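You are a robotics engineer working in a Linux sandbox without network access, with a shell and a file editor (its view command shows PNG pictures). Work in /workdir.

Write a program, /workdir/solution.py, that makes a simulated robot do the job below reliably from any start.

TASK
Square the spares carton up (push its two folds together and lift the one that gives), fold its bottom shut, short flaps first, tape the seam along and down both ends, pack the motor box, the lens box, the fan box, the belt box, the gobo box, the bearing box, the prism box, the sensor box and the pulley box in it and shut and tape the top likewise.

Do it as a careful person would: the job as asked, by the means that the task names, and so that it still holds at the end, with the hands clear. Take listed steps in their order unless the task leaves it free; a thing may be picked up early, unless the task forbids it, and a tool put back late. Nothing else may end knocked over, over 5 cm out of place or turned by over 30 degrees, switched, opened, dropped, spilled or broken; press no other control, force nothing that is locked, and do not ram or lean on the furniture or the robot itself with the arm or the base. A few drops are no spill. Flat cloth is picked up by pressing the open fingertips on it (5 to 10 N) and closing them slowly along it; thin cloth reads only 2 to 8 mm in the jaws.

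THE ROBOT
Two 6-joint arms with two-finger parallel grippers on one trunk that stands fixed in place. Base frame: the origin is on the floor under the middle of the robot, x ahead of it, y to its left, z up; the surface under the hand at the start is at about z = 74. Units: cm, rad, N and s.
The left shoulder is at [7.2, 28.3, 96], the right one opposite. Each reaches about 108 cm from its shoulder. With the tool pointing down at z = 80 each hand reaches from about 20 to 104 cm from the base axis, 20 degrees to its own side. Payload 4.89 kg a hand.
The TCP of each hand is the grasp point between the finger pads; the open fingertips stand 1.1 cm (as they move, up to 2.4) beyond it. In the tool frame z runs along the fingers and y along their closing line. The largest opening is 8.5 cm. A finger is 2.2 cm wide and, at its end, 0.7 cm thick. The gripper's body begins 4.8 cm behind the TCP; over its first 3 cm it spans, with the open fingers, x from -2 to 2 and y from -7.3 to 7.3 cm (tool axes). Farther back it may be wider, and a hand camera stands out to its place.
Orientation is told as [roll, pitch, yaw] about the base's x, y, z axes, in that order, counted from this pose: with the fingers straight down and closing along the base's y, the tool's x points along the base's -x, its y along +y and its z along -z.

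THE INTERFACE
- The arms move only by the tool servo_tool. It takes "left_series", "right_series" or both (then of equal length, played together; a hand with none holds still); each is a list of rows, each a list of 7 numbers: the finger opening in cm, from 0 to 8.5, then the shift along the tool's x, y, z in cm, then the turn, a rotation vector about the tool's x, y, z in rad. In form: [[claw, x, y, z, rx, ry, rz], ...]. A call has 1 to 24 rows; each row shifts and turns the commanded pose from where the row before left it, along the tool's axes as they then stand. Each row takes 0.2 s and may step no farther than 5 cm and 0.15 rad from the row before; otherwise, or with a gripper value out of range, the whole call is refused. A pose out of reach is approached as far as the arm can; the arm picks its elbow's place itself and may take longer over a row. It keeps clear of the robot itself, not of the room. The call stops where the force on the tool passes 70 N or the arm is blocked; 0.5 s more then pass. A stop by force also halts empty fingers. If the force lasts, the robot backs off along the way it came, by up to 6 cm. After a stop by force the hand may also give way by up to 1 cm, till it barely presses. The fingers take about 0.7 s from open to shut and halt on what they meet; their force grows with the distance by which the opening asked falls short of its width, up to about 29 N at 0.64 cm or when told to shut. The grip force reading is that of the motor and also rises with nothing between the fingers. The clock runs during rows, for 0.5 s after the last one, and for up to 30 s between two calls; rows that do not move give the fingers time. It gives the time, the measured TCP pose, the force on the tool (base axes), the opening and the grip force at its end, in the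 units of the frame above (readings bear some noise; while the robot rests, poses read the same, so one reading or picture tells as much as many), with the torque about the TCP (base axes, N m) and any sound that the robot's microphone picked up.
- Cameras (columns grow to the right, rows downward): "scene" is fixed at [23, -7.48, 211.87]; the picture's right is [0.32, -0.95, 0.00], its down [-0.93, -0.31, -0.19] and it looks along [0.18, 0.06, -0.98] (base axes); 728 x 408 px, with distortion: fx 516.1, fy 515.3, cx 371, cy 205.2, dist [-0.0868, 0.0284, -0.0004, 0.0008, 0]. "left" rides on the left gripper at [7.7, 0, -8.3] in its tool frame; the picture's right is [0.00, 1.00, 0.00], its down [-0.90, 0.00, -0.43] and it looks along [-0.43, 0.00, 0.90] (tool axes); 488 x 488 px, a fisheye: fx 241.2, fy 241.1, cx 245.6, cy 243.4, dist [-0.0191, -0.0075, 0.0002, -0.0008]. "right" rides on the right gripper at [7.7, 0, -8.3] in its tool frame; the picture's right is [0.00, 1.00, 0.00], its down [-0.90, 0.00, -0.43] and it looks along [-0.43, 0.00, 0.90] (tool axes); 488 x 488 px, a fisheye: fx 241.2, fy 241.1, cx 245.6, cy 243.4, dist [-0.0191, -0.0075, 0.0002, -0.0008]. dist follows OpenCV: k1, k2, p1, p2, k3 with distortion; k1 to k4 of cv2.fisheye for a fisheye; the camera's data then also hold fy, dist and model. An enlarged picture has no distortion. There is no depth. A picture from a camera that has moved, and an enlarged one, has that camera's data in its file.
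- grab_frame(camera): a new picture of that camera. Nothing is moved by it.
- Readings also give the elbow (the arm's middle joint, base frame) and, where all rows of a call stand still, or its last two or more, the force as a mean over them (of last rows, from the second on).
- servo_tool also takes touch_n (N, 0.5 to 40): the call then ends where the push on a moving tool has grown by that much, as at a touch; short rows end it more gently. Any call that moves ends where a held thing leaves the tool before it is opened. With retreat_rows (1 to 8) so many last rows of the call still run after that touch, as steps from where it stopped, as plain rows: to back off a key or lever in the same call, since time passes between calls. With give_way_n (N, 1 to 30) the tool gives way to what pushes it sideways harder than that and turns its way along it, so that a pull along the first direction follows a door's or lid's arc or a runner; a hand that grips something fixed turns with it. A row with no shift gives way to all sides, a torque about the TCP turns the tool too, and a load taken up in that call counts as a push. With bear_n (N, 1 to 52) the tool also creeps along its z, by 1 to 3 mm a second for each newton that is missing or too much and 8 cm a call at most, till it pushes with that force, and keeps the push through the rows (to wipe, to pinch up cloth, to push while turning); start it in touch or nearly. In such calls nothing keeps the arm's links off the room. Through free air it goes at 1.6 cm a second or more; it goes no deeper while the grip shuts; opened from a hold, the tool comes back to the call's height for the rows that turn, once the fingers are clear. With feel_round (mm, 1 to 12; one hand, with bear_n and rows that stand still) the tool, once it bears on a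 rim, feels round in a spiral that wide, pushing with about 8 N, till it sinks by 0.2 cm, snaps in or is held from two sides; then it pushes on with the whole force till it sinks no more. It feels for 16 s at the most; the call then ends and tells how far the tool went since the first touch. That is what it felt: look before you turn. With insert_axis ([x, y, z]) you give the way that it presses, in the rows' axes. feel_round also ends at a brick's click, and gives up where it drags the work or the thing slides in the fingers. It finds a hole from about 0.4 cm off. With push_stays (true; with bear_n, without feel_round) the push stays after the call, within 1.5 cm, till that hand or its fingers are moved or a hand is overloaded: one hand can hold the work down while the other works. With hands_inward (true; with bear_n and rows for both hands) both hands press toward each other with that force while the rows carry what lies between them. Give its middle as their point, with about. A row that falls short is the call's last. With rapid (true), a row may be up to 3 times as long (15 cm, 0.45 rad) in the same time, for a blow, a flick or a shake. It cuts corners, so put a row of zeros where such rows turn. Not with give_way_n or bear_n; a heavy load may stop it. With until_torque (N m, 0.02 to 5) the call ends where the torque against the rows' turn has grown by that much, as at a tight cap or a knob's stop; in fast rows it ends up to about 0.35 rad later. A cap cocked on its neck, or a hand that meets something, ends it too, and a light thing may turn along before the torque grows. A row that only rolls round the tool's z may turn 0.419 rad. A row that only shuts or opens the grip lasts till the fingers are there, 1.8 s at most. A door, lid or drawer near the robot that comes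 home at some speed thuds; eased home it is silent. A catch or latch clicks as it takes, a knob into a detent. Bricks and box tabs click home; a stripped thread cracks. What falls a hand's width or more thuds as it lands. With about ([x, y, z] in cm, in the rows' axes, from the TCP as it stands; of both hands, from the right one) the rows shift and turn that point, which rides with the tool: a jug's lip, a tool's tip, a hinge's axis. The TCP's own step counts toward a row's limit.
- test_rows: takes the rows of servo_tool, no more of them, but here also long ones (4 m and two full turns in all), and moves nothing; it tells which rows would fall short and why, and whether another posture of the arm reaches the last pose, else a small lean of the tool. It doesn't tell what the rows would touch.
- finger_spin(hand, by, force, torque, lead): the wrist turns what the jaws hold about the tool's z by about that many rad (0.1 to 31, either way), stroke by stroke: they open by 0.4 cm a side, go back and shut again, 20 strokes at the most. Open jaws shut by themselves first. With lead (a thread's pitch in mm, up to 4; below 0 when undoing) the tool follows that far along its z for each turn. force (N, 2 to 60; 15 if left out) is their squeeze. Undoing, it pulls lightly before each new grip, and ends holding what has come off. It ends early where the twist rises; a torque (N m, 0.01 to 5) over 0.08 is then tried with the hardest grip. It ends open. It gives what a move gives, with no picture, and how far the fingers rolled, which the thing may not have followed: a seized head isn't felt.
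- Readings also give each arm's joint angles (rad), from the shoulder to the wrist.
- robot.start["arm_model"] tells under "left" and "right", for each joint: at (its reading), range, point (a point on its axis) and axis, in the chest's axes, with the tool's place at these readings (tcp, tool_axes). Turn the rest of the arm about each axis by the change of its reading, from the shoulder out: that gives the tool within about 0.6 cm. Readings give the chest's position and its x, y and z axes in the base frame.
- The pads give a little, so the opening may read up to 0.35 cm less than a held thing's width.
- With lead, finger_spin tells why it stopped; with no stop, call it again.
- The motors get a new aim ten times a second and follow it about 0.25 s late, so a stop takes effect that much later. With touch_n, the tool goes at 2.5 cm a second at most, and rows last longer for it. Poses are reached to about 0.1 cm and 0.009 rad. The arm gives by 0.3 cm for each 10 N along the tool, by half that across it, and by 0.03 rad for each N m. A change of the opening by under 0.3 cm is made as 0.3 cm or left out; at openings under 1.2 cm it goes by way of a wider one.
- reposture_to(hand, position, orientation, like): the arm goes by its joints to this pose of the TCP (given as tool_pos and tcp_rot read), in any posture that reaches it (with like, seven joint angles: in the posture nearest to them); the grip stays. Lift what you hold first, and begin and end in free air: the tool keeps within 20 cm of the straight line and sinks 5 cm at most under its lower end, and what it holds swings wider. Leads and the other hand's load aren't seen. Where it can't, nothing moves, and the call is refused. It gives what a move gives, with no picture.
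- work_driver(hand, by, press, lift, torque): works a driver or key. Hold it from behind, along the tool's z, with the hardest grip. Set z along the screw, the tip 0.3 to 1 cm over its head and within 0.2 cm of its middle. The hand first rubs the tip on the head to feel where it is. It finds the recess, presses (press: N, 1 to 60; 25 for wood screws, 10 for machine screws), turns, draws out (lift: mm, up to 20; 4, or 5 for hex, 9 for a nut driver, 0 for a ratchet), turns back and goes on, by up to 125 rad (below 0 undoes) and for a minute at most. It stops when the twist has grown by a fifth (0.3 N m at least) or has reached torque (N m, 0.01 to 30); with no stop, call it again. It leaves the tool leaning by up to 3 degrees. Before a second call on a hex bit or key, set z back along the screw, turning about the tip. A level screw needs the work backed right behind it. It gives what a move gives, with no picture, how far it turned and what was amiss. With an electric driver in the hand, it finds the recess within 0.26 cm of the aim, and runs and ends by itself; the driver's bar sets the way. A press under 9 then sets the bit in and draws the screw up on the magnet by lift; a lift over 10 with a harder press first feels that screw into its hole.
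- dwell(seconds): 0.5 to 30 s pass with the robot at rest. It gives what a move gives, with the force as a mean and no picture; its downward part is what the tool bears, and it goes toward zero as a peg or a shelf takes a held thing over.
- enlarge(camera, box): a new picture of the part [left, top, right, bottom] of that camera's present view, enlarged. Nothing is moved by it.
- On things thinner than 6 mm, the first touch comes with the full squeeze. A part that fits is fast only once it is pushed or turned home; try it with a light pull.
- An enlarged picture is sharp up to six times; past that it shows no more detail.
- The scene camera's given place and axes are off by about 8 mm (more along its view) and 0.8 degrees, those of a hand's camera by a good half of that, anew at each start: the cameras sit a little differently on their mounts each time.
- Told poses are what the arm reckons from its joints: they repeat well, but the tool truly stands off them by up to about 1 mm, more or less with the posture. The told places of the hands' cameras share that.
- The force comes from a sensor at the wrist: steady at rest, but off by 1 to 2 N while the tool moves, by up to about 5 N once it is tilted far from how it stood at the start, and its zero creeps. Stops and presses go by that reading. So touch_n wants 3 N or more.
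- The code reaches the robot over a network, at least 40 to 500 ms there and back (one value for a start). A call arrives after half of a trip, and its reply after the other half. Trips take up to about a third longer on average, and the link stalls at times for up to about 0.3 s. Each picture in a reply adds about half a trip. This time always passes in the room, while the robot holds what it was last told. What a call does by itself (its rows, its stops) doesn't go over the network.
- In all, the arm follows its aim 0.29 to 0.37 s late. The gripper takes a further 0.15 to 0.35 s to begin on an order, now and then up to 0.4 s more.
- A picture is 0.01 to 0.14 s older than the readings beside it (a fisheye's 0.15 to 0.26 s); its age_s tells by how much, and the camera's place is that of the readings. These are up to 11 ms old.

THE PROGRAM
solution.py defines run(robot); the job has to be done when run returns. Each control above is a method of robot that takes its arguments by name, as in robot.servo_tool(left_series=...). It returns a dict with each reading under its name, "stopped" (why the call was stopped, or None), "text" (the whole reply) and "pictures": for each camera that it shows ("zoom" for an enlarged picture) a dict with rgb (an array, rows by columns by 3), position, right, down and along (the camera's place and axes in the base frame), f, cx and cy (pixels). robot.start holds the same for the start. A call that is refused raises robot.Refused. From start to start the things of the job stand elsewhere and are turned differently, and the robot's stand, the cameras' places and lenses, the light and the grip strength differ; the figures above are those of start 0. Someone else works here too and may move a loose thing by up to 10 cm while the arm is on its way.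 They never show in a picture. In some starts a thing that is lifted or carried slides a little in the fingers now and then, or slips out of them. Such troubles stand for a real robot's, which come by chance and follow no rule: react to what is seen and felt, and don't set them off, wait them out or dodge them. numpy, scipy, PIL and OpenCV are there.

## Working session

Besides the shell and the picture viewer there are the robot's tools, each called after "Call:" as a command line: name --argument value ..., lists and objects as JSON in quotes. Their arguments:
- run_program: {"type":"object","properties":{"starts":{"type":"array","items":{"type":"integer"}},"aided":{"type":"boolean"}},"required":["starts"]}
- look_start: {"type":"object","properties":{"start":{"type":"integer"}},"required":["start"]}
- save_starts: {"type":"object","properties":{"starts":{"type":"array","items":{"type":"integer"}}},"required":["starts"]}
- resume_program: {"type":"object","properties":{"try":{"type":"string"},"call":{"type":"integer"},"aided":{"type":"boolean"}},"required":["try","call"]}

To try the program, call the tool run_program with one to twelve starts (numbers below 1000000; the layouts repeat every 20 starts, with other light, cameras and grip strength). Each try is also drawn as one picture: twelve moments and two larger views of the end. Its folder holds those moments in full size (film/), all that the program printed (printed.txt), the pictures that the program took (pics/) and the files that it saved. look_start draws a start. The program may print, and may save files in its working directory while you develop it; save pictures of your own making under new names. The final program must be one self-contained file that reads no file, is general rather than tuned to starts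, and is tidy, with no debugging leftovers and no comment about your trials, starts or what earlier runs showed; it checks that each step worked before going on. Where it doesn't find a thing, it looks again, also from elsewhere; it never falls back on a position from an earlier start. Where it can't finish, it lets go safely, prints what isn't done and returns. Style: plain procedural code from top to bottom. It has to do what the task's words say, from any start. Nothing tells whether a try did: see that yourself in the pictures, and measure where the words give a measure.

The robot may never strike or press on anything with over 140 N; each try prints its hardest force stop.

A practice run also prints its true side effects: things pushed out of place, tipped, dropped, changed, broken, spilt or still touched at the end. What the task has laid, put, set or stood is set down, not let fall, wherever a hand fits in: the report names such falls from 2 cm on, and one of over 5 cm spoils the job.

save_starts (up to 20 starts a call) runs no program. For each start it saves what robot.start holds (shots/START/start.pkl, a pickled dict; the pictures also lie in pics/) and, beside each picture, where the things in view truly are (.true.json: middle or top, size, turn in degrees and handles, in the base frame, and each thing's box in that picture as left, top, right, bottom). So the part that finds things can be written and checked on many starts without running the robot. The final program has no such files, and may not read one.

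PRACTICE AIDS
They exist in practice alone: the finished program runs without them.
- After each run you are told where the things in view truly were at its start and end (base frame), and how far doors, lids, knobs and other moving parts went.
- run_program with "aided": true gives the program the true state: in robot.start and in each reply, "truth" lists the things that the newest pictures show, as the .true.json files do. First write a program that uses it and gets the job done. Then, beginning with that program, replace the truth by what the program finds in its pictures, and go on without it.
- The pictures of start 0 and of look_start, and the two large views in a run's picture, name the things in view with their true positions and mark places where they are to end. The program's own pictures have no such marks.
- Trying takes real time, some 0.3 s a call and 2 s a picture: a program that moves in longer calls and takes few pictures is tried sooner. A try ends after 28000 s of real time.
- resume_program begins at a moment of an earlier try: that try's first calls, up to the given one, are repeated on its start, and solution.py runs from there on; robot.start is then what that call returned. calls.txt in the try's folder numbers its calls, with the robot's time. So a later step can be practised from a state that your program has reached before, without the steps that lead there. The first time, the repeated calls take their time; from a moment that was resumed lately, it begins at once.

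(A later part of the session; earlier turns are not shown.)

Call:
run_program --starts '[214,306,206,204,130,134,401,402,403,404,405,406]' --aided true

```text
start 214: the program ran to its end; ended at 1455 s after 726 calls; force stops 0; side effects: none; picture: runs/112_start214/film.png
truly, at the start (base frame, cm): spares carton middle [34.2, -1.6, 74.2], turned -97.0 degrees; motor box middle [63.8, 4.6, 75.8], turned -98.0 degrees; spares carton inside top [30.0, -1.1, 81.8], turned -97.0 degrees; lens box middle [56.7, 13.3, 75.6], turned -47.0 degrees; fan box middle [39.8, 28.6, 75.2], turned 118.0 degrees; belt box middle [66.0, 22.9, 75.1], turned 58.0 degrees; gobo box middle [68.3, 11.5, 75.0], turned -175.0 degrees; bearing box middle [42.5, 17.2, 75.4], turned -32.0 degrees; prism box middle [39.8, 36.8, 75.5], turned 65.0 degrees; sensor box middle [30.1, 18.5, 75.0], turned -79.0 degrees; pulley box middle [57.4, 2.9, 75.3], turned 17.0 degrees; spares carton back top flap middle [41.1, -17.5, 75.1], turned to 0.0 degrees (shut 90.0, open 0.0); carton leaflet middle [78.5, -21.6, 87.3], turned -93.0 degrees; spares carton front top flap middle [42.8, -2.6, 74.2], turned to 0.0 degrees (shut 90.0, open 0.0); spares carton back wall middle [32.5, -16.5, 75.1], turned to 178.0 degrees (shut 90.0, open 0.0); spares carton left top flap middle [42.8, 0.9, 74.8], turned to 0.0 degrees (shut 90.0, open 0.0)
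truly, at the end (base frame, cm): spares carton middle [56.5, -9.2, 79.0], turned -55.0 degrees; spares carton right top flap middle [54.4, -19.8, 83.4], turned to 90.0 degrees (shut 90.0, open 0.0); spares carton left top flap middle [46.1, -7.6, 83.4], turned to 90.0 degrees (shut 90.0, open 0.0); spares carton right wall middle [56.6, -22.9, 79.0], turned to 88.9 degrees (shut 90.0, open 0.0); spares carton left wall middle [43.9, -4.5, 79.0], turned to 88.9 degrees (shut 90.0, open 0.0); spares carton back top flap middle [47.2, -16.0, 83.8], turned to 90.3 degrees (shut 90.0, open 0.0); spares carton front top flap middle [53.4, -11.4, 83.8], turned to 90.3 degrees (shut 90.0, open 0.0); carton leaflet middle [78.5, -21.6, 87.3], turned -93.0 degrees; spares carton back wall middle [44.0, -18.2, 79.0], turned to 91.1 degrees (shut 90.0, open 0.0); red tape gun middle [43.8, -44.3, 76.9], turned -11.0 degrees
truly, parts that move: spares carton back top flap turns from 90 (shut) to 0 (open) degrees: 0 at the start, 0 to 90.4 on the way, 90.3 at the end; spares carton front top flap turns from 90 (shut) to 0 (open) degrees: 0 at the start, -5.8 to 90.3 on the way, 90.3 at the end; spares carton back wall turns from 90 (shut) to 0 (open) degrees: 178 at the start, 69.2 to 178 on the way, 91.1 at the end; spares carton left top flap turns from 90 (shut) to 0 (open) degrees: 0 at the start, 0 to 90.9 on the way, 90 at the end; spares carton right top flap turns from 90 (shut) to 0 (open) degrees: -0 at the start, -0 to 90.6 on the way, 90 at the end; spares carton left wall turns from 90 (shut) to 0 (open) degrees: 2 at the start, 2 to 110.8 on the way, 88.9 at the end; spares carton left bottom flap turns from 90 (shut) to 0 (open) degrees: 0 at the start, 0 to 92.3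 on the way, 89.7 at the end; spares carton front bottom flap turns from 90 (shut) to 0 (open) degrees: 0 at the start, 0 to 90.4 on the way, 90 at the end
The carton is packed, and taped at the bottom and the top.

start 306: the program ran to its end; ended at 1362 s after 799 calls; force stops 0; side effects: none; picture: runs/112_start306/film.png
truly, at the start (base frame, cm): spares carton middle [53.3, -23.9, 74.2], turned -100.0 degrees; motor box middle [69.0, 19.9, 75.8], turned 62.0 degrees; spares carton inside top [49.1, -23.1, 81.8], turned -100.0 degrees; lens box middle [71.2, -7.1, 75.6], turned -11.0 degrees; fan box middle [37.2, 12.9, 75.2], turned -106.0 degrees; belt box middle [47.3, -5.1, 75.1], turned -113.0 degrees; gobo box middle [42.8, 5.1, 75.0], turned -110.0 degrees; bearing box middle [51.2, 11.5, 75.4], turned -1.0 degrees; prism box middle [73.2, 5.0, 75.5], turned -143.0 degrees; sensor box middle [62.7, 9.2, 75.0], turned -107.0 degrees; pulley box middle [55.3, -6.6, 75.3], turned -88.0 degrees; spares carton back wall middle [50.6, -38.6, 75.1], turned to 178.0 degrees (shut 90.0, open 0.0); spares carton left wall middle [53.9, -20.4, 74.8], turned to 2.0 degrees (shut 90.0, open 0.0); spares carton front top flap middle [61.7, -25.4, 74.2], turned to 0.0 degrees (shut 90.0, open 0.0); spares carton left top flap middle [62.0, -21.9, 74.8], turned to 0.0 degrees (shut 90.0, open 0.0); spares carton back top flap middle [59.1, -40.2, 75.1], turned to 0.0 degrees (shut 90.0, open 0.0)
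truly, at the end (base frame, cm): spares carton middle [56.5, -10.5, 79.0], turned -56.0 degrees; spares carton right top flap middle [54.3, -21.2, 83.4], turned to 90.0 degrees (shut 90.0, open 0.0); spares carton left top flap middle [46.3, -8.8, 83.4], turned to 90.0 degrees (shut 90.0, open 0.0); spares carton left wall middle [44.1, -5.7, 79.0], turned to 87.8 degrees (shut 90.0, open 0.0); spares carton right wall middle [56.5, -24.3, 79.0], turned to 87.8 degrees (shut 90.0, open 0.0); spares carton back top flap middle [47.2, -17.4, 83.8], turned to 90.3 degrees (shut 90.0, open 0.0); spares carton front top flap middle [53.4, -12.6, 83.8], turned to 90.3 degrees (shut 90.0, open 0.0); spares carton back wall middle [44.1, -19.5, 79.0], turned to 92.2 degrees (shut 90.0, open 0.0); carton leaflet middle [89.1, -31.6, 87.3], turned -85.0 degrees; red tape gun middle [63.5, -65.5, 76.9], turned 19.0 degrees
truly, parts that move: spares carton back wall turns from 90 (shut) to 0 (open) degrees: 178 at the start, 72 to 178 on the way, 92.2 at the end; spares carton left wall turns from 90 (shut) to 0 (open) degrees: 2 at the start, 2 to 108 on the way, 87.8 at the end; spares carton front top flap turns from 90 (shut) to 0 (open) degrees: 0 at the start, 0 to 90.3 on the way, 90.3 at the end; spares carton left top flap turns from 90 (shut) to 0 (open) degrees: 0 at the start, 0 to 91.1 on the way, 90 at the end; spares carton back top flap turns from 90 (shut) to 0 (open) degrees: 0 at the start, 0 to 90.4 on the way, 90.3 at the end; spares carton left bottom flap turns from 90 (shut) to 0 (open) degrees: 0 at the start, 0 to 91.8 on the way, 89.7 at the end; spares carton front bottom flap turns from 90 (shut) to 0 (open) degrees: 0 at the start, 0 to 90.4 on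 the way, 90 at the end; spares carton back bottom flap turns from 90 (shut) to 0 (open) degrees: 0 at the start, 0 to 90.3 on the way, 90 at the end
The carton is packed, and taped at the bottom and the top.

start 206: the program ran to its end; ended at 1300 s after 792 calls; force stops 0; side effects: none; picture: runs/112_start206/film.png
truly, at the start (base frame, cm): spares carton middle [53.3, -23.9, 74.2], turned -100.0 degrees; motor box middle [69.0, 19.9, 75.8], turned 62.0 degrees; spares carton inside top [49.1, -23.1, 81.8], turned -100.0 degrees; lens box middle [71.2, -7.0, 75.6], turned -11.0 degrees; fan box middle [37.2, 12.9, 75.2], turned -106.0 degrees; belt box middle [47.3, -5.0, 75.1], turned -113.0 degrees; gobo box middle [42.8, 5.1, 75.0], turned -110.0 degrees; bearing box middle [51.2, 11.5, 75.4], turned -1.0 degrees; prism box middle [73.2, 5.0, 75.5], turned -143.0 degrees; sensor box middle [62.7, 9.2, 75.0], turned -107.0 degrees; pulley box middle [55.3, -6.6, 75.3], turned -88.0 degrees; spares carton back top flap middle [59.1, -40.2, 75.1], turned to 0.0 degrees (shut 90.0, open 0.0); spares carton front top flap middle [61.8, -25.4, 74.2], turned to 0.0 degrees (shut 90.0, open 0.0); spares carton back wall middle [50.6, -38.6, 75.1], turned to 178.0 degrees (shut 90.0, open 0.0); spares carton left top flap middle [62.0, -21.9, 74.8], turned to 0.0 degrees (shut 90.0, open 0.0); spares carton left wall middle [53.9, -20.4, 74.8], turned to 2.0 degrees (shut 90.0, open 0.0)
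truly, at the end (base frame, cm): spares carton middle [56.5, -10.4, 79.0], turned -56.0 degrees; spares carton right top flap middle [54.3, -21.2, 83.4], turned to 90.0 degrees (shut 90.0, open 0.0); spares carton left top flap middle [46.3, -8.7, 83.4], turned to 90.0 degrees (shut 90.0, open 0.0); spares carton right wall middle [56.5, -24.2, 79.0], turned to 87.4 degrees (shut 90.0, open 0.0); spares carton left wall middle [44.1, -5.7, 79.0], turned to 87.4 degrees (shut 90.0, open 0.0); spares carton back top flap middle [47.3, -17.4, 83.8], turned to 90.3 degrees (shut 90.0, open 0.0); spares carton front top flap middle [53.3, -12.5, 83.8], turned to 90.3 degrees (shut 90.0, open 0.0); spares carton back wall middle [44.1, -19.5, 79.0], turned to 92.6 degrees (shut 90.0, open 0.0); carton leaflet middle [89.1, -31.6, 87.3], turned -85.0 degrees; red tape gun middle [63.6, -65.9, 76.9], turned 18.0 degrees
truly, parts that move: spares carton back top flap turns from 90 (shut) to 0 (open) degrees: 0 at the start, 0 to 90.4 on the way, 90.3 at the end; spares carton front top flap turns from 90 (shut) to 0 (open) degrees: 0 at the start, 0 to 90.3 on the way, 90.3 at the end; spares carton back wall turns from 90 (shut) to 0 (open) degrees: 178 at the start, 70.2 to 178 on the way, 92.6 at the end; spares carton left top flap turns from 90 (shut) to 0 (open) degrees: 0 at the start, 0 to 91.6 on the way, 90 at the end; spares carton left wall turns from 90 (shut) to 0 (open) degrees: 2 at the start, 2 to 109.8 on the way, 87.4 at the end; spares carton right top flap turns from 90 (shut) to 0 (open) degrees: -0 at the start, -0 to 91.6 on the way, 90 at the end; spares carton right wall turns from 90 (shut) to 0 (open) degrees: 2 at the start, 2 to 109.8 on the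 way, 87.4 at the end; spares carton left bottom flap turns from 90 (shut) to 0 (open) degrees: 0 at the start, 0 to 93 on the way, 89.7 at the end
The carton is packed, and taped at the bottom and the top.

start 204: the program ran to its end; ended at 1356 s after 727 calls; force stops 0; side effects: none; picture: runs/112_start204/film.png
truly, at the start (base frame, cm): spares carton middle [47.3, -12.9, 74.2], turned -54.0 degrees; motor box middle [64.8, 5.4, 75.8], turned 167.0 degrees; spares carton inside top [44.0, -15.4, 81.8], turned -54.0 degrees; lens box middle [59.9, 19.5, 75.6], turned 146.0 degrees; fan box middle [78.7, 20.0, 75.2], turned 9.0 degrees; belt box middle [69.6, -3.3, 75.1], turned -30.0 degrees; gobo box middle [55.3, 6.9, 75.0], turned -56.0 degrees; bearing box middle [54.5, 35.9, 75.4], turned -169.0 degrees; prism box middle [37.5, 11.8, 75.5], turned 49.0 degrees; sensor box middle [68.3, 22.5, 75.0], turned 178.0 degrees; pulley box middle [44.0, 19.6, 75.3], turned 67.0 degrees; spares carton back wall middle [56.2, -25.0, 75.1], turned to 178.0 degrees (shut 90.0, open 0.0); spares carton back top flap middle [63.2, -19.8, 75.1], turned to 0.0 degrees (shut 90.0, open 0.0); spares carton front top flap middle [54.3, -7.8, 74.2], turned to 0.0 degrees (shut 90.0, open 0.0); spares carton left wall middle [45.3, -10.1, 74.8], turned to 2.0 degrees (shut 90.0, open 0.0); spares carton left top flap middle [51.9, -5.2, 74.8], turned to 0.0 degrees (shut 90.0, open 0.0)
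truly, at the end (base frame, cm): spares carton middle [56.3, -10.0, 79.0], turned -56.0 degrees; spares carton right top flap middle [54.1, -20.7, 83.4], turned to 90.0 degrees (shut 90.0, open 0.0); spares carton left top flap middle [46.1, -8.3, 83.4], turned to 90.0 degrees (shut 90.0, open 0.0); spares carton right wall middle [56.4, -23.8, 79.0], turned to 87.6 degrees (shut 90.0, open 0.0); spares carton left wall middle [43.9, -5.3, 79.0], turned to 87.6 degrees (shut 90.0, open 0.0); spares carton back top flap middle [47.1, -16.9, 83.8], turned to 90.3 degrees (shut 90.0, open 0.0); spares carton front top flap middle [53.2, -12.1, 83.8], turned to 90.3 degrees (shut 90.0, open 0.0); red tape gun middle [62.3, -42.5, 76.9], turned -11.0 degrees; spares carton back wall middle [43.9, -19.1, 79.0], turned to 92.4 degrees (shut 90.0, open 0.0)
truly, parts that move: spares carton back wall turns from 90 (shut) to 0 (open) degrees: 178 at the start, 70.1 to 178 on the way, 92.4 at the end; spares carton back top flap turns from 90 (shut) to 0 (open) degrees: 0 at the start, 0 to 90.4 on the way, 90.3 at the end; spares carton front top flap turns from 90 (shut) to 0 (open) degrees: 0 at the start, 0 to 90.3 on the way, 90.3 at the end; spares carton left wall turns from 90 (shut) to 0 (open) degrees: 2 at the start, 2 to 109.9 on the way, 87.6 at the end; spares carton left top flap turns from 90 (shut) to 0 (open) degrees: 0 at the start, -0.2 to 91.1 on the way, 90 at the end; spares carton right top flap turns from 90 (shut) to 0 (open) degrees: -0 at the start, -0 to 90.7 on the way, 90 at the end; spares carton back bottom flap turns from 90 (shut) to 0 (open) degrees: 0 at the start, -1.3 to 90.3 on the way, 90 at the end; spares carton right wall turns from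 90 (shut) to 0 (open) degrees: 2 at the start, 2 to 89.9 on the way, 87.6 at the end
The carton is packed, and taped at the bottom and the top.

start 130: the program ran to its end; ended at 514 s after 306 calls; force stops 0; side effects: none; picture: runs/112_start130/film.png
truly, at the start (base frame, cm): spares carton middle [54.9, -19.9, 74.2], turned -104.0 degrees; motor box middle [41.2, -1.5, 75.8], turned -105.0 degrees; spares carton inside top [50.8, -18.9, 81.8], turned -104.0 degrees; lens box middle [56.5, 5.6, 75.6], turned -43.0 degrees; fan box middle [50.0, -2.8, 75.2], turned 107.0 degrees; belt box middle [38.0, 8.0, 75.1], turned -134.0 degrees; gobo box middle [64.3, 4.9, 75.0], turned 73.0 degrees; bearing box middle [38.5, 19.1, 75.4], turned 85.0 degrees; prism box middle [48.6, 16.5, 75.5], turned -125.0 degrees; sensor box middle [47.9, 24.6, 75.0], turned 70.0 degrees; pulley box middle [61.6, 21.0, 75.3], turned -163.0 degrees; carton leaflet middle [80.7, -21.0, 87.3], turned -94.0 degrees; spares carton back top flap middle [59.7, -36.5, 75.1], turned to 0.0 degrees (shut 90.0, open 0.0); spares carton front top flap middle [63.3, -21.9, 74.2], turned to 0.0 degrees (shut 90.0, open 0.0); spares carton left top flap middle [63.7, -18.4, 74.8], turned to 0.0 degrees (shut 90.0, open 0.0); spares carton back wall middle [51.3, -34.4, 75.1], turned to 178.0 degrees (shut 90.0, open 0.0)
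truly, at the end (base frame, cm): spares carton middle [44.6, -19.6, 86.4], turned -54.0 degrees; motor box middle [56.0, 27.3, 75.8], turned -144.0 degrees; spares carton inside top [50.8, -15.1, 90.6], turned -54.0 degrees; lens box middle [66.0, 14.6, 75.6], turned -55.0 degrees; fan box middle [68.7, 23.7, 75.2], turned 124.0 degrees; belt box middle [35.0, 26.3, 75.1], turned -145.0 degrees; gobo box middle [57.0, 14.7, 75.0], turned 35.0 degrees; bearing box middle [38.5, 19.1, 75.4], turned 85.0 degrees; prism box middle [48.6, 16.5, 75.5], turned -125.0 degrees; sensor box middle [47.9, 24.6, 75.0], turned 70.0 degrees; pulley box middle [61.6, 21.0, 75.3], turned -163.0 degrees; spares carton right bottom flap middle [55.4, -21.3, 90.8], turned to 90.0 degrees (shut 90.0, open 0.0); spares carton right wall middle [57.5, -24.5, 86.4], turned to 87.4 degrees (shut 90.0, open 0.0); spares carton back bottom flap middle [54.3, -13.4, 91.2], turned to 90.3 degrees (shut 90.0, open 0.0); spares carton back wall middle [57.4, -11.2, 86.4], turned to 92.6 degrees (shut 90.0, open 0.0); spares carton left bottom flap middle [46.6, -9.5, 90.8], turned to 90.0 degrees (shut 90.0, open 0.0)
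truly, parts that move: spares carton back top flap turns from 90 (shut) to 0 (open) degrees: 0 at the start, 0 to 0 on the way, 0 at the end; spares carton front top flap turns from 90 (shut) to 0 (open) degrees: 0 at the start, 0 to 1.2 on the way, 1.2 at the end; spares carton left top flap turns from 90 (shut) to 0 (open) degrees: 0 at the start, 0 to 0 on the way, 0 at the end; spares carton back wall turns from 90 (shut) to 0 (open) degrees: 178 at the start, 70.6 to 178 on the way, 92.6 at the end; spares carton left wall turns from 90 (shut) to 0 (open) degrees: 2 at the start, 2 to 109.4 on the way, 87.4 at the end; spares carton left bottom flap turns from 90 (shut) to 0 (open) degrees: 0 at the start, 0 to 92.3 on the way, 90 at the end; spares carton front bottom flap turns from 90 (shut) to 0 (open) degrees: 0 at the start, 0 to 90.4 on the way, 90.3 at the end; spares carton right wall turns from 90 (shut) to 0 (open) degrees: 2 at the start, 2 to 89.7 on the way, 87.4 at the end
Stopped because a move was stopped: the right hand fell short. Not done: shutting and taping the bottom, turning the carton upright, packing the boxes, shutting and taping the top.

start 134: the program ran to its end; ended at 1150 s after 721 calls; force stops 0; side effects: none; picture: runs/112_start134/film.png
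truly, at the start (base frame, cm): spares carton middle [34.2, -1.6, 74.2], turned -97.0 degrees; motor box middle [63.8, 4.7, 75.8], turned -98.0 degrees; spares carton inside top [30.0, -1.1, 81.8], turned -97.0 degrees; lens box middle [56.7, 13.3, 75.6], turned -47.0 degrees; fan box middle [39.8, 28.6, 75.2], turned 118.0 degrees; belt box middle [66.0, 22.9, 75.1], turned 58.0 degrees; gobo box middle [68.3, 11.6, 75.0], turned -175.0 degrees; bearing box middle [42.5, 17.2, 75.4], turned -32.0 degrees; prism box middle [39.8, 36.8, 75.5], turned 65.0 degrees; sensor box middle [30.1, 18.5, 75.0], turned -79.0 degrees; pulley box middle [57.4, 3.0, 75.3], turned 17.0 degrees; carton leaflet middle [78.6, -21.6, 87.3], turned -93.0 degrees; spares carton back top flap middle [41.1, -17.5, 75.1], turned to 0.0 degrees (shut 90.0, open 0.0); spares carton front top flap middle [42.8, -2.6, 74.2], turned to 0.0 degrees (shut 90.0, open 0.0); spares carton left top flap middle [42.8, 1.0, 74.8], turned to 0.0 degrees (shut 90.0, open 0.0); spares carton back wall middle [32.5, -16.5, 75.1], turned to 178.0 degrees (shut 90.0, open 0.0)
truly, at the end (base frame, cm): spares carton middle [56.2, -8.5, 79.0], turned -56.0 degrees; spares carton left top flap middle [46.0, -6.9, 83.4], turned to 90.0 degrees (shut 90.0, open 0.0); spares carton right top flap middle [54.1, -19.3, 83.4], turned to 90.0 degrees (shut 90.0, open 0.0); spares carton left wall middle [43.7, -3.9, 79.0], turned to 87.5 degrees (shut 90.0, open 0.0); spares carton right wall middle [56.3, -22.3, 79.0], turned to 87.5 degrees (shut 90.0, open 0.0); spares carton back top flap middle [47.0, -15.6, 83.8], turned to 90.3 degrees (shut 90.0, open 0.0); spares carton front top flap middle [53.0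, -10.7, 83.8], turned to 90.3 degrees (shut 90.0, open 0.0); carton leaflet middle [78.6, -21.6, 87.3], turned -93.0 degrees; spares carton back wall middle [43.9, -17.7, 79.0], turned to 92.5 degrees (shut 90.0, open 0.0); red tape gun middle [43.7, -44.2, 76.9], turned -12.0 degrees
truly, parts that move: spares carton back top flap turns from 90 (shut) to 0 (open) degrees: 0 at the start, 0 to 90.4 on the way, 90.3 at the end; spares carton front top flap turns from 90 (shut) to 0 (open) degrees: 0 at the start, -0.1 to 90.3 on the way, 90.3 at the end; spares carton left top flap turns from 90 (shut) to 0 (open) degrees: 0 at the start, 0 to 91.2 on the way, 90 at the end; spares carton back wall turns from 90 (shut) to 0 (open) degrees: 178 at the start, 70.4 to 178 on the way, 92.5 at the end; spares carton left wall turns from 90 (shut) to 0 (open) degrees: 2 at the start, 2 to 109.6 on the way, 87.5 at the end; spares carton right top flap turns from 90 (shut) to 0 (open) degrees: -0 at the start, -0 to 90.8 on the way, 90 at the end; spares carton left bottom flap turns from 90 (shut) to 0 (open) degrees: 0 at the start, 0 to 93 on the way, 89.7 at the end; spares carton back bottom flap turns from 90 (shut) to 0 (open) degrees: 0 at the start, -1.5 to 90.2 on the way, 89.9 at the end
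The carton is packed, and taped at the bottom and the top.

start 401: the program ran to its end; ended at 1449 s after 825 calls; force stops 0; side effects: none; picture: runs/112_start401/film.png
truly, at the start (base frame, cm): spares carton middle [33.5, -19.1, 74.2], turned -72.0 degrees; motor box middle [63.7, 5.4, 75.8], turned 55.0 degrees; spares carton inside top [29.5, -20.4, 81.8], turned -72.0 degrees; lens box middle [42.8, 3.0, 75.6], turned -18.0 degrees; fan box middle [60.6, 13.6, 75.2], turned 136.0 degrees; belt box middle [36.9, 10.7, 75.1], turned 36.0 degrees; gobo box middle [57.6, -7.7, 75.0], turned -6.0 degrees; bearing box middle [49.2, 9.7, 75.4], turned -174.0 degrees; prism box middle [49.7, 19.6, 75.5], turned 31.0 degrees; sensor box middle [52.4, -19.4, 75.0], turned 176.0 degrees; pulley box middle [47.1, -4.0, 75.3], turned -54.0 degrees; carton leaflet middle [78.9, -30.7, 87.3], turned -84.0 degrees; spares carton back top flap middle [46.4, -30.7, 75.1], turned to 0.0 degrees (shut 90.0, open 0.0); spares carton back wall middle [38.2, -33.4, 75.1], turned to 178.0 degrees (shut 90.0, open 0.0); red tape gun middle [44.4, -62.5, 76.9], turned -15.0 degrees; spares carton left top flap middle [40.3, -13.2, 74.8], turned to 0.0 degrees (shut 90.0, open 0.0)
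truly, at the end (base frame, cm): spares carton middle [56.6, -10.7, 79.0], turned -56.0 degrees; spares carton right top flap middle [54.4, -21.3, 83.4], turned to 90.0 degrees (shut 90.0, open 0.0); spares carton left top flap middle [46.2, -9.0, 83.4], turned to 90.0 degrees (shut 90.0, open 0.0); spares carton right wall middle [56.6, -24.4, 79.0], turned to 88.5 degrees (shut 90.0, open 0.0); spares carton left wall middle [44.0, -5.9, 79.0], turned to 88.5 degrees (shut 90.0, open 0.0); spares carton back top flap middle [47.2, -17.5, 83.8], turned to 90.3 degrees (shut 90.0, open 0.0); spares carton front top flap middle [53.4, -12.8, 83.8], turned to 90.3 degrees (shut 90.0, open 0.0); carton leaflet middle [78.9, -30.7, 87.3], turned -84.0 degrees; spares carton back wall middle [44.1, -19.6, 79.0], turned to 91.5 degrees (shut 90.0, open 0.0); red tape gun middle [44.4, -62.6, 76.9], turned -14.0 degrees
truly, parts that move: spares carton back top flap turns from 90 (shut) to 0 (open) degrees: 0 at the start, 0 to 90.4 on the way, 90.3 at the end; spares carton back wall turns from 90 (shut) to 0 (open) degrees: 178 at the start, 71.1 to 178 on the way, 91.5 at the end; spares carton left top flap turns from 90 (shut) to 0 (open) degrees: 0 at the start, 0 to 91.5 on the way, 90 at the end; spares carton front top flap turns from 90 (shut) to 0 (open) degrees: 0 at the start, 0 to 90.3 on the way, 90.3 at the end; spares carton left wall turns from 90 (shut) to 0 (open) degrees: 2 at the start, 2 to 108.9 on the way, 88.5 at the end; spares carton right top flap turns from 90 (shut) to 0 (open) degrees: -0 at the start, -0 to 90.7 on the way, 90 at the end; spares carton right wall turns from 90 (shut) to 0 (open) degrees: 2 at the start, 2 to 90 on the way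, 88.5 at the end; spares carton right bottom flap turns from 90 (shut) to 0 (open) degrees: -0 at the start, -0 to 92.3 on the way, 89.7 at the end
The carton is packed, and taped at the bottom and the top.

start 402: the program ran to its end; ended at 1308 s after 734 calls; force stops 0; side effects: none; picture: runs/112_start402/film.png
truly, at the start (base frame, cm): spares carton middle [52.3, -21.5, 74.2], turned -83.0 degrees; motor box middle [70.0, 3.0, 75.8], turned 0.0 degrees; spares carton inside top [48.1, -22.0, 81.8], turned -83.0 degrees; lens box middle [78.8, 9.7, 75.6], turned 93.0 degrees; fan box middle [46.1, 18.0, 75.2], turned -71.0 degrees; belt box middle [55.7, 12.4, 75.1], turned 49.0 degrees; gobo box middle [62.3, 25.5, 75.0], turned 76.0 degrees; bearing box middle [80.1, -0.8, 75.4], turned -131.0 degrees; prism box middle [54.9, 22.0, 75.5], turned 81.0 degrees; sensor box middle [41.7, -2.6, 75.0], turned -108.0 degrees; pulley box middle [51.1, 0.7, 75.3], turned -124.0 degrees; spares carton front top flap middle [60.9, -20.5, 74.2], turned to 0.0 degrees (shut 90.0, open 0.0); spares carton back top flap middle [62.7, -35.4, 75.1], turned to 0.0 degrees (shut 90.0, open 0.0); spares carton left top flap middle [60.1, -17.0, 74.8], turned to 0.0 degrees (shut 90.0, open 0.0); spares carton back wall middle [54.1, -36.4, 75.1], turned to 178.0 degrees (shut 90.0, open 0.0); spares carton left wall middle [51.9, -18.0, 74.8], turned to 2.0 degrees (shut 90.0, open 0.0)
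truly, at the end (base frame, cm): spares carton middle [56.5, -10.5, 79.0], turned -56.0 degrees; spares carton right top flap middle [54.3, -21.2, 83.4], turned to 89.9 degrees (shut 90.0, open 0.0); spares carton left top flap middle [46.2, -8.8, 83.4], turned to 89.9 degrees (shut 90.0, open 0.0); spares carton right wall middle [56.5, -24.3, 79.0], turned to 88.2 degrees (shut 90.0, open 0.0); spares carton left wall middle [44.0, -5.7, 79.0], turned to 88.2 degrees (shut 90.0, open 0.0); spares carton back top flap middle [47.2, -17.3, 83.8], turned to 90.3 degrees (shut 90.0, open 0.0); spares carton front top flap middle [53.3, -12.6, 83.8], turned to 90.3 degrees (shut 90.0, open 0.0); spares carton back wall middle [44.0, -19.5, 79.0], turned to 91.8 degrees (shut 90.0, open 0.0); red tape gun middle [55.8, -57.0, 76.9], turned 21.0 degrees; carton leaflet middle [94.8, -29.4, 87.3], turned -92.0 degrees
truly, parts that move: spares carton front top flap turns from 90 (shut) to 0 (open) degrees: 0 at the start, 0 to 90.3 on the way, 90.3 at the end; spares carton back top flap turns from 90 (shut) to 0 (open) degrees: 0 at the start, 0 to 90.4 on the way, 90.3 at the end; spares carton left top flap turns from 90 (shut) to 0 (open) degrees: 0 at the start, 0 to 91.4 on the way, 89.9 at the end; spares carton back wall turns from 90 (shut) to 0 (open) degrees: 178 at the start, 69.6 to 178 on the way, 91.8 at the end; spares carton left wall turns from 90 (shut) to 0 (open) degrees: 2 at the start, 2 to 110.4 on the way, 88.2 at the end; spares carton back bottom flap turns from 90 (shut) to 0 (open) degrees: 0 at the start, 0 to 90.3 on the way, 90 at the end; spares carton left bottom flap turns from 90 (shut) to 0 (open) degrees: 0 at the start, -0.3 to 91.9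 on the way, 89.7 at the end; spares carton right wall turns from 90 (shut) to 0 (open) degrees: 2 at the start, 2 to 89.9 on the way, 88.2 at the end
The carton is packed, and taped at the bottom and the top.

start 403: the program ran to its end; ended at 1291 s after 774 calls; force stops 0; side effects: none; picture: runs/112_start403/film.png
truly, at the start (base frame, cm): spares carton middle [50.0, -22.2, 74.2], turned -72.0 degrees; motor box middle [57.0, 13.8, 75.8], turned -168.0 degrees; spares carton inside top [46.0, -23.6, 81.8], turned -72.0 degrees; lens box middle [43.0, 15.7, 75.6], turned 17.0 degrees; fan box middle [67.0, -15.1, 75.2], turned 47.0 degrees; belt box middle [71.0, -6.6, 75.1], turned -129.0 degrees; gobo box middle [41.1, 5.8, 75.0], turned 103.0 degrees; bearing box middle [55.0, -3.5, 75.4], turned 86.0 degrees; prism box middle [65.4, 8.4, 75.5], turned 27.0 degrees; sensor box middle [41.5, -2.3, 75.0], turned -95.0 degrees; pulley box middle [49.7, 8.3, 75.3], turned 84.0 degrees; red tape gun middle [56.5, -55.0, 76.9], turned 6.0 degrees; spares carton back wall middle [54.7, -36.5, 75.1], turned to 178.0 degrees (shut 90.0, open 0.0); spares carton back bottom flap middle [46.6, -39.2, 75.1], turned to 0.0 degrees (shut 90.0, open 0.0); spares carton back top flap middle [62.9, -33.7, 75.1], turned to 0.0 degrees (shut 90.0, open 0.0); spares carton front bottom flap middle [41.8, -25.0, 74.2], turned to 0.0 degrees (shut 90.0, open 0.0)
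truly, at the end (base frame, cm): spares carton middle [56.5, -10.5, 79.0], turned -56.0 degrees; spares carton right top flap middle [54.3, -21.1, 83.4], turned to 90.0 degrees (shut 90.0, open 0.0); spares carton left top flap middle [46.3, -8.7, 83.4], turned to 90.0 degrees (shut 90.0, open 0.0); spares carton right wall middle [56.5, -24.3, 79.0], turned to 88.1 degrees (shut 90.0, open 0.0); spares carton left wall middle [44.1, -5.6, 79.0], turned to 88.1 degrees (shut 90.0, open 0.0); spares carton back top flap middle [47.2, -17.3, 83.8], turned to 90.3 degrees (shut 90.0, open 0.0); spares carton front top flap middle [53.4, -12.6, 83.8], turned to 90.3 degrees (shut 90.0, open 0.0); spares carton back wall middle [44.0, -19.4, 79.0], turned to 91.9 degrees (shut 90.0, open 0.0); red tape gun middle [56.3, -55.2, 76.9], turned 7.0 degrees; carton leaflet middle [93.8, -23.2, 87.3], turned -88.0 degrees
truly, parts that move: spares carton back wall turns from 90 (shut) to 0 (open) degrees: 178 at the start, 69.8 to 178 on the way, 91.9 at the end; spares carton back bottom flap turns from 90 (shut) to 0 (open) degrees: 0 at the start, 0 to 90.3 on the way, 90 at the end; spares carton back top flap turns from 90 (shut) to 0 (open) degrees: 0 at the start, 0 to 90.4 on the way, 90.3 at the end; spares carton front bottom flap turns from 90 (shut) to 0 (open) degrees: 0 at the start, 0 to 90.4 on the way, 90 at the end; spares carton left top flap turns from 90 (shut) to 0 (open) degrees: 0 at the start, 0 to 91.1 on the way, 90 at the end; spares carton left wall turns from 90 (shut) to 0 (open) degrees: 2 at the start, 2 to 110.2 on the way, 88.1 at the end; spares carton front top flap turns from 90 (shut) to 0 (open) degrees: 0 at the start, 0 to 90.3 on the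 way, 90.3 at the end; spares carton left bottom flap turns from 90 (shut) to 0 (open) degrees: 0 at the start, 0 to 92.5 on the way, 89.7 at the end
The carton is packed, and taped at the bottom and the top.

start 404: the program ran to its end; ended at 1157 s after 704 calls; force stops 0; side effects: none; picture: runs/112_start404/film.png
truly, at the start (base frame, cm): spares carton middle [47.3, -12.9, 74.2], turned -54.0 degrees; motor box middle [64.8, 5.4, 75.8], turned 167.0 degrees; spares carton inside top [44.0, -15.4, 81.8], turned -54.0 degrees; lens box middle [59.9, 19.5, 75.6], turned 146.0 degrees; fan box middle [78.7, 20.0, 75.2], turned 9.0 degrees; belt box middle [69.6, -3.3, 75.1], turned -30.0 degrees; gobo box middle [55.3, 6.9, 75.0], turned -56.0 degrees; bearing box middle [54.5, 35.9, 75.4], turned -169.0 degrees; prism box middle [37.5, 11.8, 75.5], turned 49.0 degrees; sensor box middle [68.3, 22.5, 75.0], turned 178.0 degrees; pulley box middle [44.0, 19.6, 75.3], turned 67.0 degrees; spares carton back top flap middle [63.2, -19.8, 75.1], turned to 0.0 degrees (shut 90.0, open 0.0); spares carton right top flap middle [65.0, -22.9, 74.4], turned to -0.0 degrees (shut 90.0, open 0.0); spares carton back wall middle [56.2, -25.0, 75.1], turned to 178.0 degrees (shut 90.0, open 0.0); spares carton front top flap middle [54.3, -7.8, 74.2], turned to 0.0 degrees (shut 90.0, open 0.0); spares carton left top flap middle [51.9, -5.2, 74.8], turned to 0.0 degrees (shut 90.0, open 0.0)
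truly, at the end (base frame, cm): spares carton middle [56.5, -10.5, 79.0], turned -56.0 degrees; spares carton left top flap middle [46.3, -8.8, 83.4], turned to 90.0 degrees (shut 90.0, open 0.0); spares carton right top flap middle [54.3, -21.2, 83.4], turned to 90.0 degrees (shut 90.0, open 0.0); spares carton left wall middle [44.1, -5.7, 79.0], turned to 87.4 degrees (shut 90.0, open 0.0); spares carton right wall middle [56.6, -24.3, 79.0], turned to 87.4 degrees (shut 90.0, open 0.0); spares carton back top flap middle [47.3, -17.4, 83.8], turned to 90.3 degrees (shut 90.0, open 0.0); spares carton front top flap middle [53.3, -12.6, 83.8], turned to 90.3 degrees (shut 90.0, open 0.0); red tape gun middle [62.0, -42.5, 76.9], turned -11.0 degrees; spares carton back wall middle [44.1, -19.6, 79.0], turned to 92.6 degrees (shut 90.0, open 0.0)
truly, parts that move: spares carton back top flap turns from 90 (shut) to 0 (open) degrees: 0 at the start, 0 to 90.4 on the way, 90.3 at the end; spares carton right top flap turns from 90 (shut) to 0 (open) degrees: -0 at the start, -0 to 90.8 on the way, 90 at the end; spares carton back wall turns from 90 (shut) to 0 (open) degrees: 178 at the start, 70.7 to 178 on the way, 92.6 at the end; spares carton front top flap turns from 90 (shut) to 0 (open) degrees: 0 at the start, 0 to 90.3 on the way, 90.3 at the end; spares carton left top flap turns from 90 (shut) to 0 (open) degrees: 0 at the start, 0 to 91.4 on the way, 90 at the end; spares carton back bottom flap turns from 90 (shut) to 0 (open) degrees: 0 at the start, 0 to 90.3 on the way, 90 at the end; spares carton left wall turns from 90 (shut) to 0 (open) degrees: 2 at the start, 2 to 109.3 on the way, 87.4 at the end; spares carton right bottom flap turns from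 90 (shut) to 0 (open) degrees: -0 at the start, -0 to 92.3 on the way, 89.7 at the end
The carton is packed, and taped at the bottom and the top.

start 405: the program ran to its end; ended at 1455 s after 809 calls; force stops 0; side effects: none; picture: runs/112_start405/film.png
truly, at the start (base frame, cm): spares carton middle [44.2, -31.5, 74.2], turned 9.0 degrees; motor box middle [59.2, 10.5, 75.8], turned 4.0 degrees; spares carton inside top [44.8, -35.6, 81.8], turned 9.0 degrees; lens box middle [49.5, 6.8, 75.6], turned -4.0 degrees; fan box middle [66.0, -7.9, 75.2], turned -18.0 degrees; belt box middle [53.0, -8.9, 75.1], turned -25.0 degrees; gobo box middle [71.1, 2.8, 75.0], turned -24.0 degrees; bearing box middle [67.1, 13.3, 75.4], turned -52.0 degrees; prism box middle [41.0, 10.9, 75.5], turned 15.0 degrees; sensor box middle [43.2, -7.3, 75.0], turned -155.0 degrees; pulley box middle [48.8, 17.4, 75.3], turned -62.0 degrees; spares carton back bottom flap middle [60.4, -37.6, 75.1], turned to 0.0 degrees (shut 90.0, open 0.0); spares carton back wall middle [59.0, -29.1, 75.1], turned to 178.0 degrees (shut 90.0, open 0.0); red tape gun middle [53.0, -66.6, 76.9], turned -2.0 degrees; carton leaflet middle [87.5, -31.2, 87.3], turned -82.0 degrees; spares carton front bottom flap middle [45.5, -40.0, 74.2], turned to 0.0 degrees (shut 90.0, open 0.0)
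truly, at the end (base frame, cm): spares carton middle [56.4, -10.6, 79.0], turned -57.0 degrees; spares carton right top flap middle [54.1, -21.3, 83.4], turned to 90.0 degrees (shut 90.0, open 0.0); spares carton left top flap middle [46.2, -8.8, 83.4], turned to 90.0 degrees (shut 90.0, open 0.0); spares carton right wall middle [56.3, -24.4, 79.0], turned to 87.6 degrees (shut 90.0, open 0.0); spares carton left wall middle [44.0, -5.7, 79.0], turned to 87.6 degrees (shut 90.0, open 0.0); spares carton back top flap middle [47.1, -17.4, 83.8], turned to 90.3 degrees (shut 90.0, open 0.0); spares carton front top flap middle [53.2, -12.7, 83.8], turned to 90.3 degrees (shut 90.0, open 0.0); spares carton back wall middle [43.9, -19.5, 79.0], turned to 92.4 degrees (shut 90.0, open 0.0); carton leaflet middle [87.5, -31.2, 87.3], turned -82.0 degrees; red tape gun middle [53.0, -66.4, 76.9], turned -1.0 degrees
truly, parts that move: spares carton back bottom flap turns from 90 (shut) to 0 (open) degrees: 0 at the start, 0 to 90.3 on the way, 90 at the end; spares carton back wall turns from 90 (shut) to 0 (open) degrees: 178 at the start, 70.2 to 178 on the way, 92.4 at the end; spares carton front bottom flap turns from 90 (shut) to 0 (open) degrees: 0 at the start, 0 to 90.4 on the way, 90 at the end; spares carton back top flap turns from 90 (shut) to 0 (open) degrees: 0 at the start, 0 to 90.4 on the way, 90.3 at the end; spares carton front top flap turns from 90 (shut) to 0 (open) degrees: 0 at the start, 0 to 90.3 on the way, 90.3 at the end; spares carton left top flap turns from 90 (shut) to 0 (open) degrees: 0 at the start, 0 to 91.3 on the way, 90 at the end; spares carton left bottom flap turns from 90 (shut) to 0 (open) degrees: 0 at the start, 0 to 91.6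 on the way, 89.7 at the end; spares carton left wall turns from 90 (shut) to 0 (open) degrees: 2 at the start, 2 to 109.8 on the way, 87.6 at the end
The carton is packed, and taped at the bottom and the top.

start 406: the program ran to its end; ended at 1327 s after 802 calls; force stops 0; side effects: none; picture: runs/112_start406/film.png
truly, at the start (base frame, cm): spares carton middle [53.3, -23.9, 74.2], turned -100.0 degrees; motor box middle [69.0, 19.9, 75.8], turned 62.0 degrees; spares carton inside top [49.1, -23.1, 81.8], turned -100.0 degrees; lens box middle [71.2, -7.0, 75.6], turned -11.0 degrees; fan box middle [37.2, 12.9, 75.2], turned -106.0 degrees; belt box middle [47.3, -5.0, 75.1], turned -113.0 degrees; gobo box middle [42.8, 5.1, 75.0], turned -110.0 degrees; bearing box middle [51.2, 11.5, 75.4], turned -1.0 degrees; prism box middle [73.2, 5.0, 75.5], turned -143.0 degrees; sensor box middle [62.7, 9.2, 75.0], turned -107.0 degrees; pulley box middle [55.3, -6.6, 75.3], turned -88.0 degrees; spares carton back wall middle [50.6, -38.6, 75.1], turned to 178.0 degrees (shut 90.0, open 0.0); spares carton back bottom flap middle [42.1, -37.1, 75.1], turned to 0.0 degrees (shut 90.0, open 0.0); spares carton back top flap middle [59.1, -40.2, 75.1], turned to 0.0 degrees (shut 90.0, open 0.0); spares carton left wall middle [53.9, -20.4, 74.8], turned to 2.0 degrees (shut 90.0, open 0.0); spares carton front bottom flap middle [44.8, -22.3, 74.2], turned to 0.0 degrees (shut 90.0, open 0.0)
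truly, at the end (base frame, cm): spares carton middle [56.3, -10.4, 79.0], turned -56.0 degrees; spares carton right top flap middle [54.2, -21.2, 83.4], turned to 89.8 degrees (shut 90.0, open 0.0); spares carton left top flap middle [46.2, -8.8, 83.4], turned to 89.8 degrees (shut 90.0, open 0.0); spares carton right wall middle [56.4, -24.3, 79.0], turned to 87.4 degrees (shut 90.0, open 0.0); spares carton left wall middle [43.9, -5.8, 79.0], turned to 87.4 degrees (shut 90.0, open 0.0); spares carton back top flap middle [47.1, -17.4, 83.8], turned to 90.1 degrees (shut 90.0, open 0.0); spares carton front top flap middle [53.2, -12.6, 83.8], turned to 90.1 degrees (shut 90.0, open 0.0); spares carton back wall middle [44.0, -19.6, 79.0], turned to 92.6 degrees (shut 90.0, open 0.0); carton leaflet middle [89.1, -31.6, 87.3], turned -85.0 degrees; red tape gun middle [63.3, -65.7, 76.9], turned 18.0 degrees
truly, parts that move: spares carton back wall turns from 90 (shut) to 0 (open) degrees: 178 at the start, 70.9 to 178 on the way, 92.6 at the end; spares carton back bottom flap turns from 90 (shut) to 0 (open) degrees: 0 at the start, 0 to 90.3 on the way, 90 at the end; spares carton back top flap turns from 90 (shut) to 0 (open) degrees: 0 at the start, 0 to 90.4 on the way, 90.1 at the end; spares carton left wall turns from 90 (shut) to 0 (open) degrees: 2 at the start, 2 to 109.1 on the way, 87.4 at the end; spares carton front bottom flap turns from 90 (shut) to 0 (open) degrees: 0 at the start, 0 to 90.4 on the way, 90 at the end; spares carton front top flap turns from 90 (shut) to 0 (open) degrees: 0 at the start, 0 to 90.1 on the way, 90.1 at the end; spares carton left bottom flap turns from 90 (shut) to 0 (open) degrees: 0 at the start, 0 to 92.7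 on the way, 89.7 at the end; spares carton left top flap turns from 90 (shut) to 0 (open) degrees: 0 at the start, 0 to 91.4 on the way, 89.8 at the end
The carton is packed, and taped at the bottom and the top.
```

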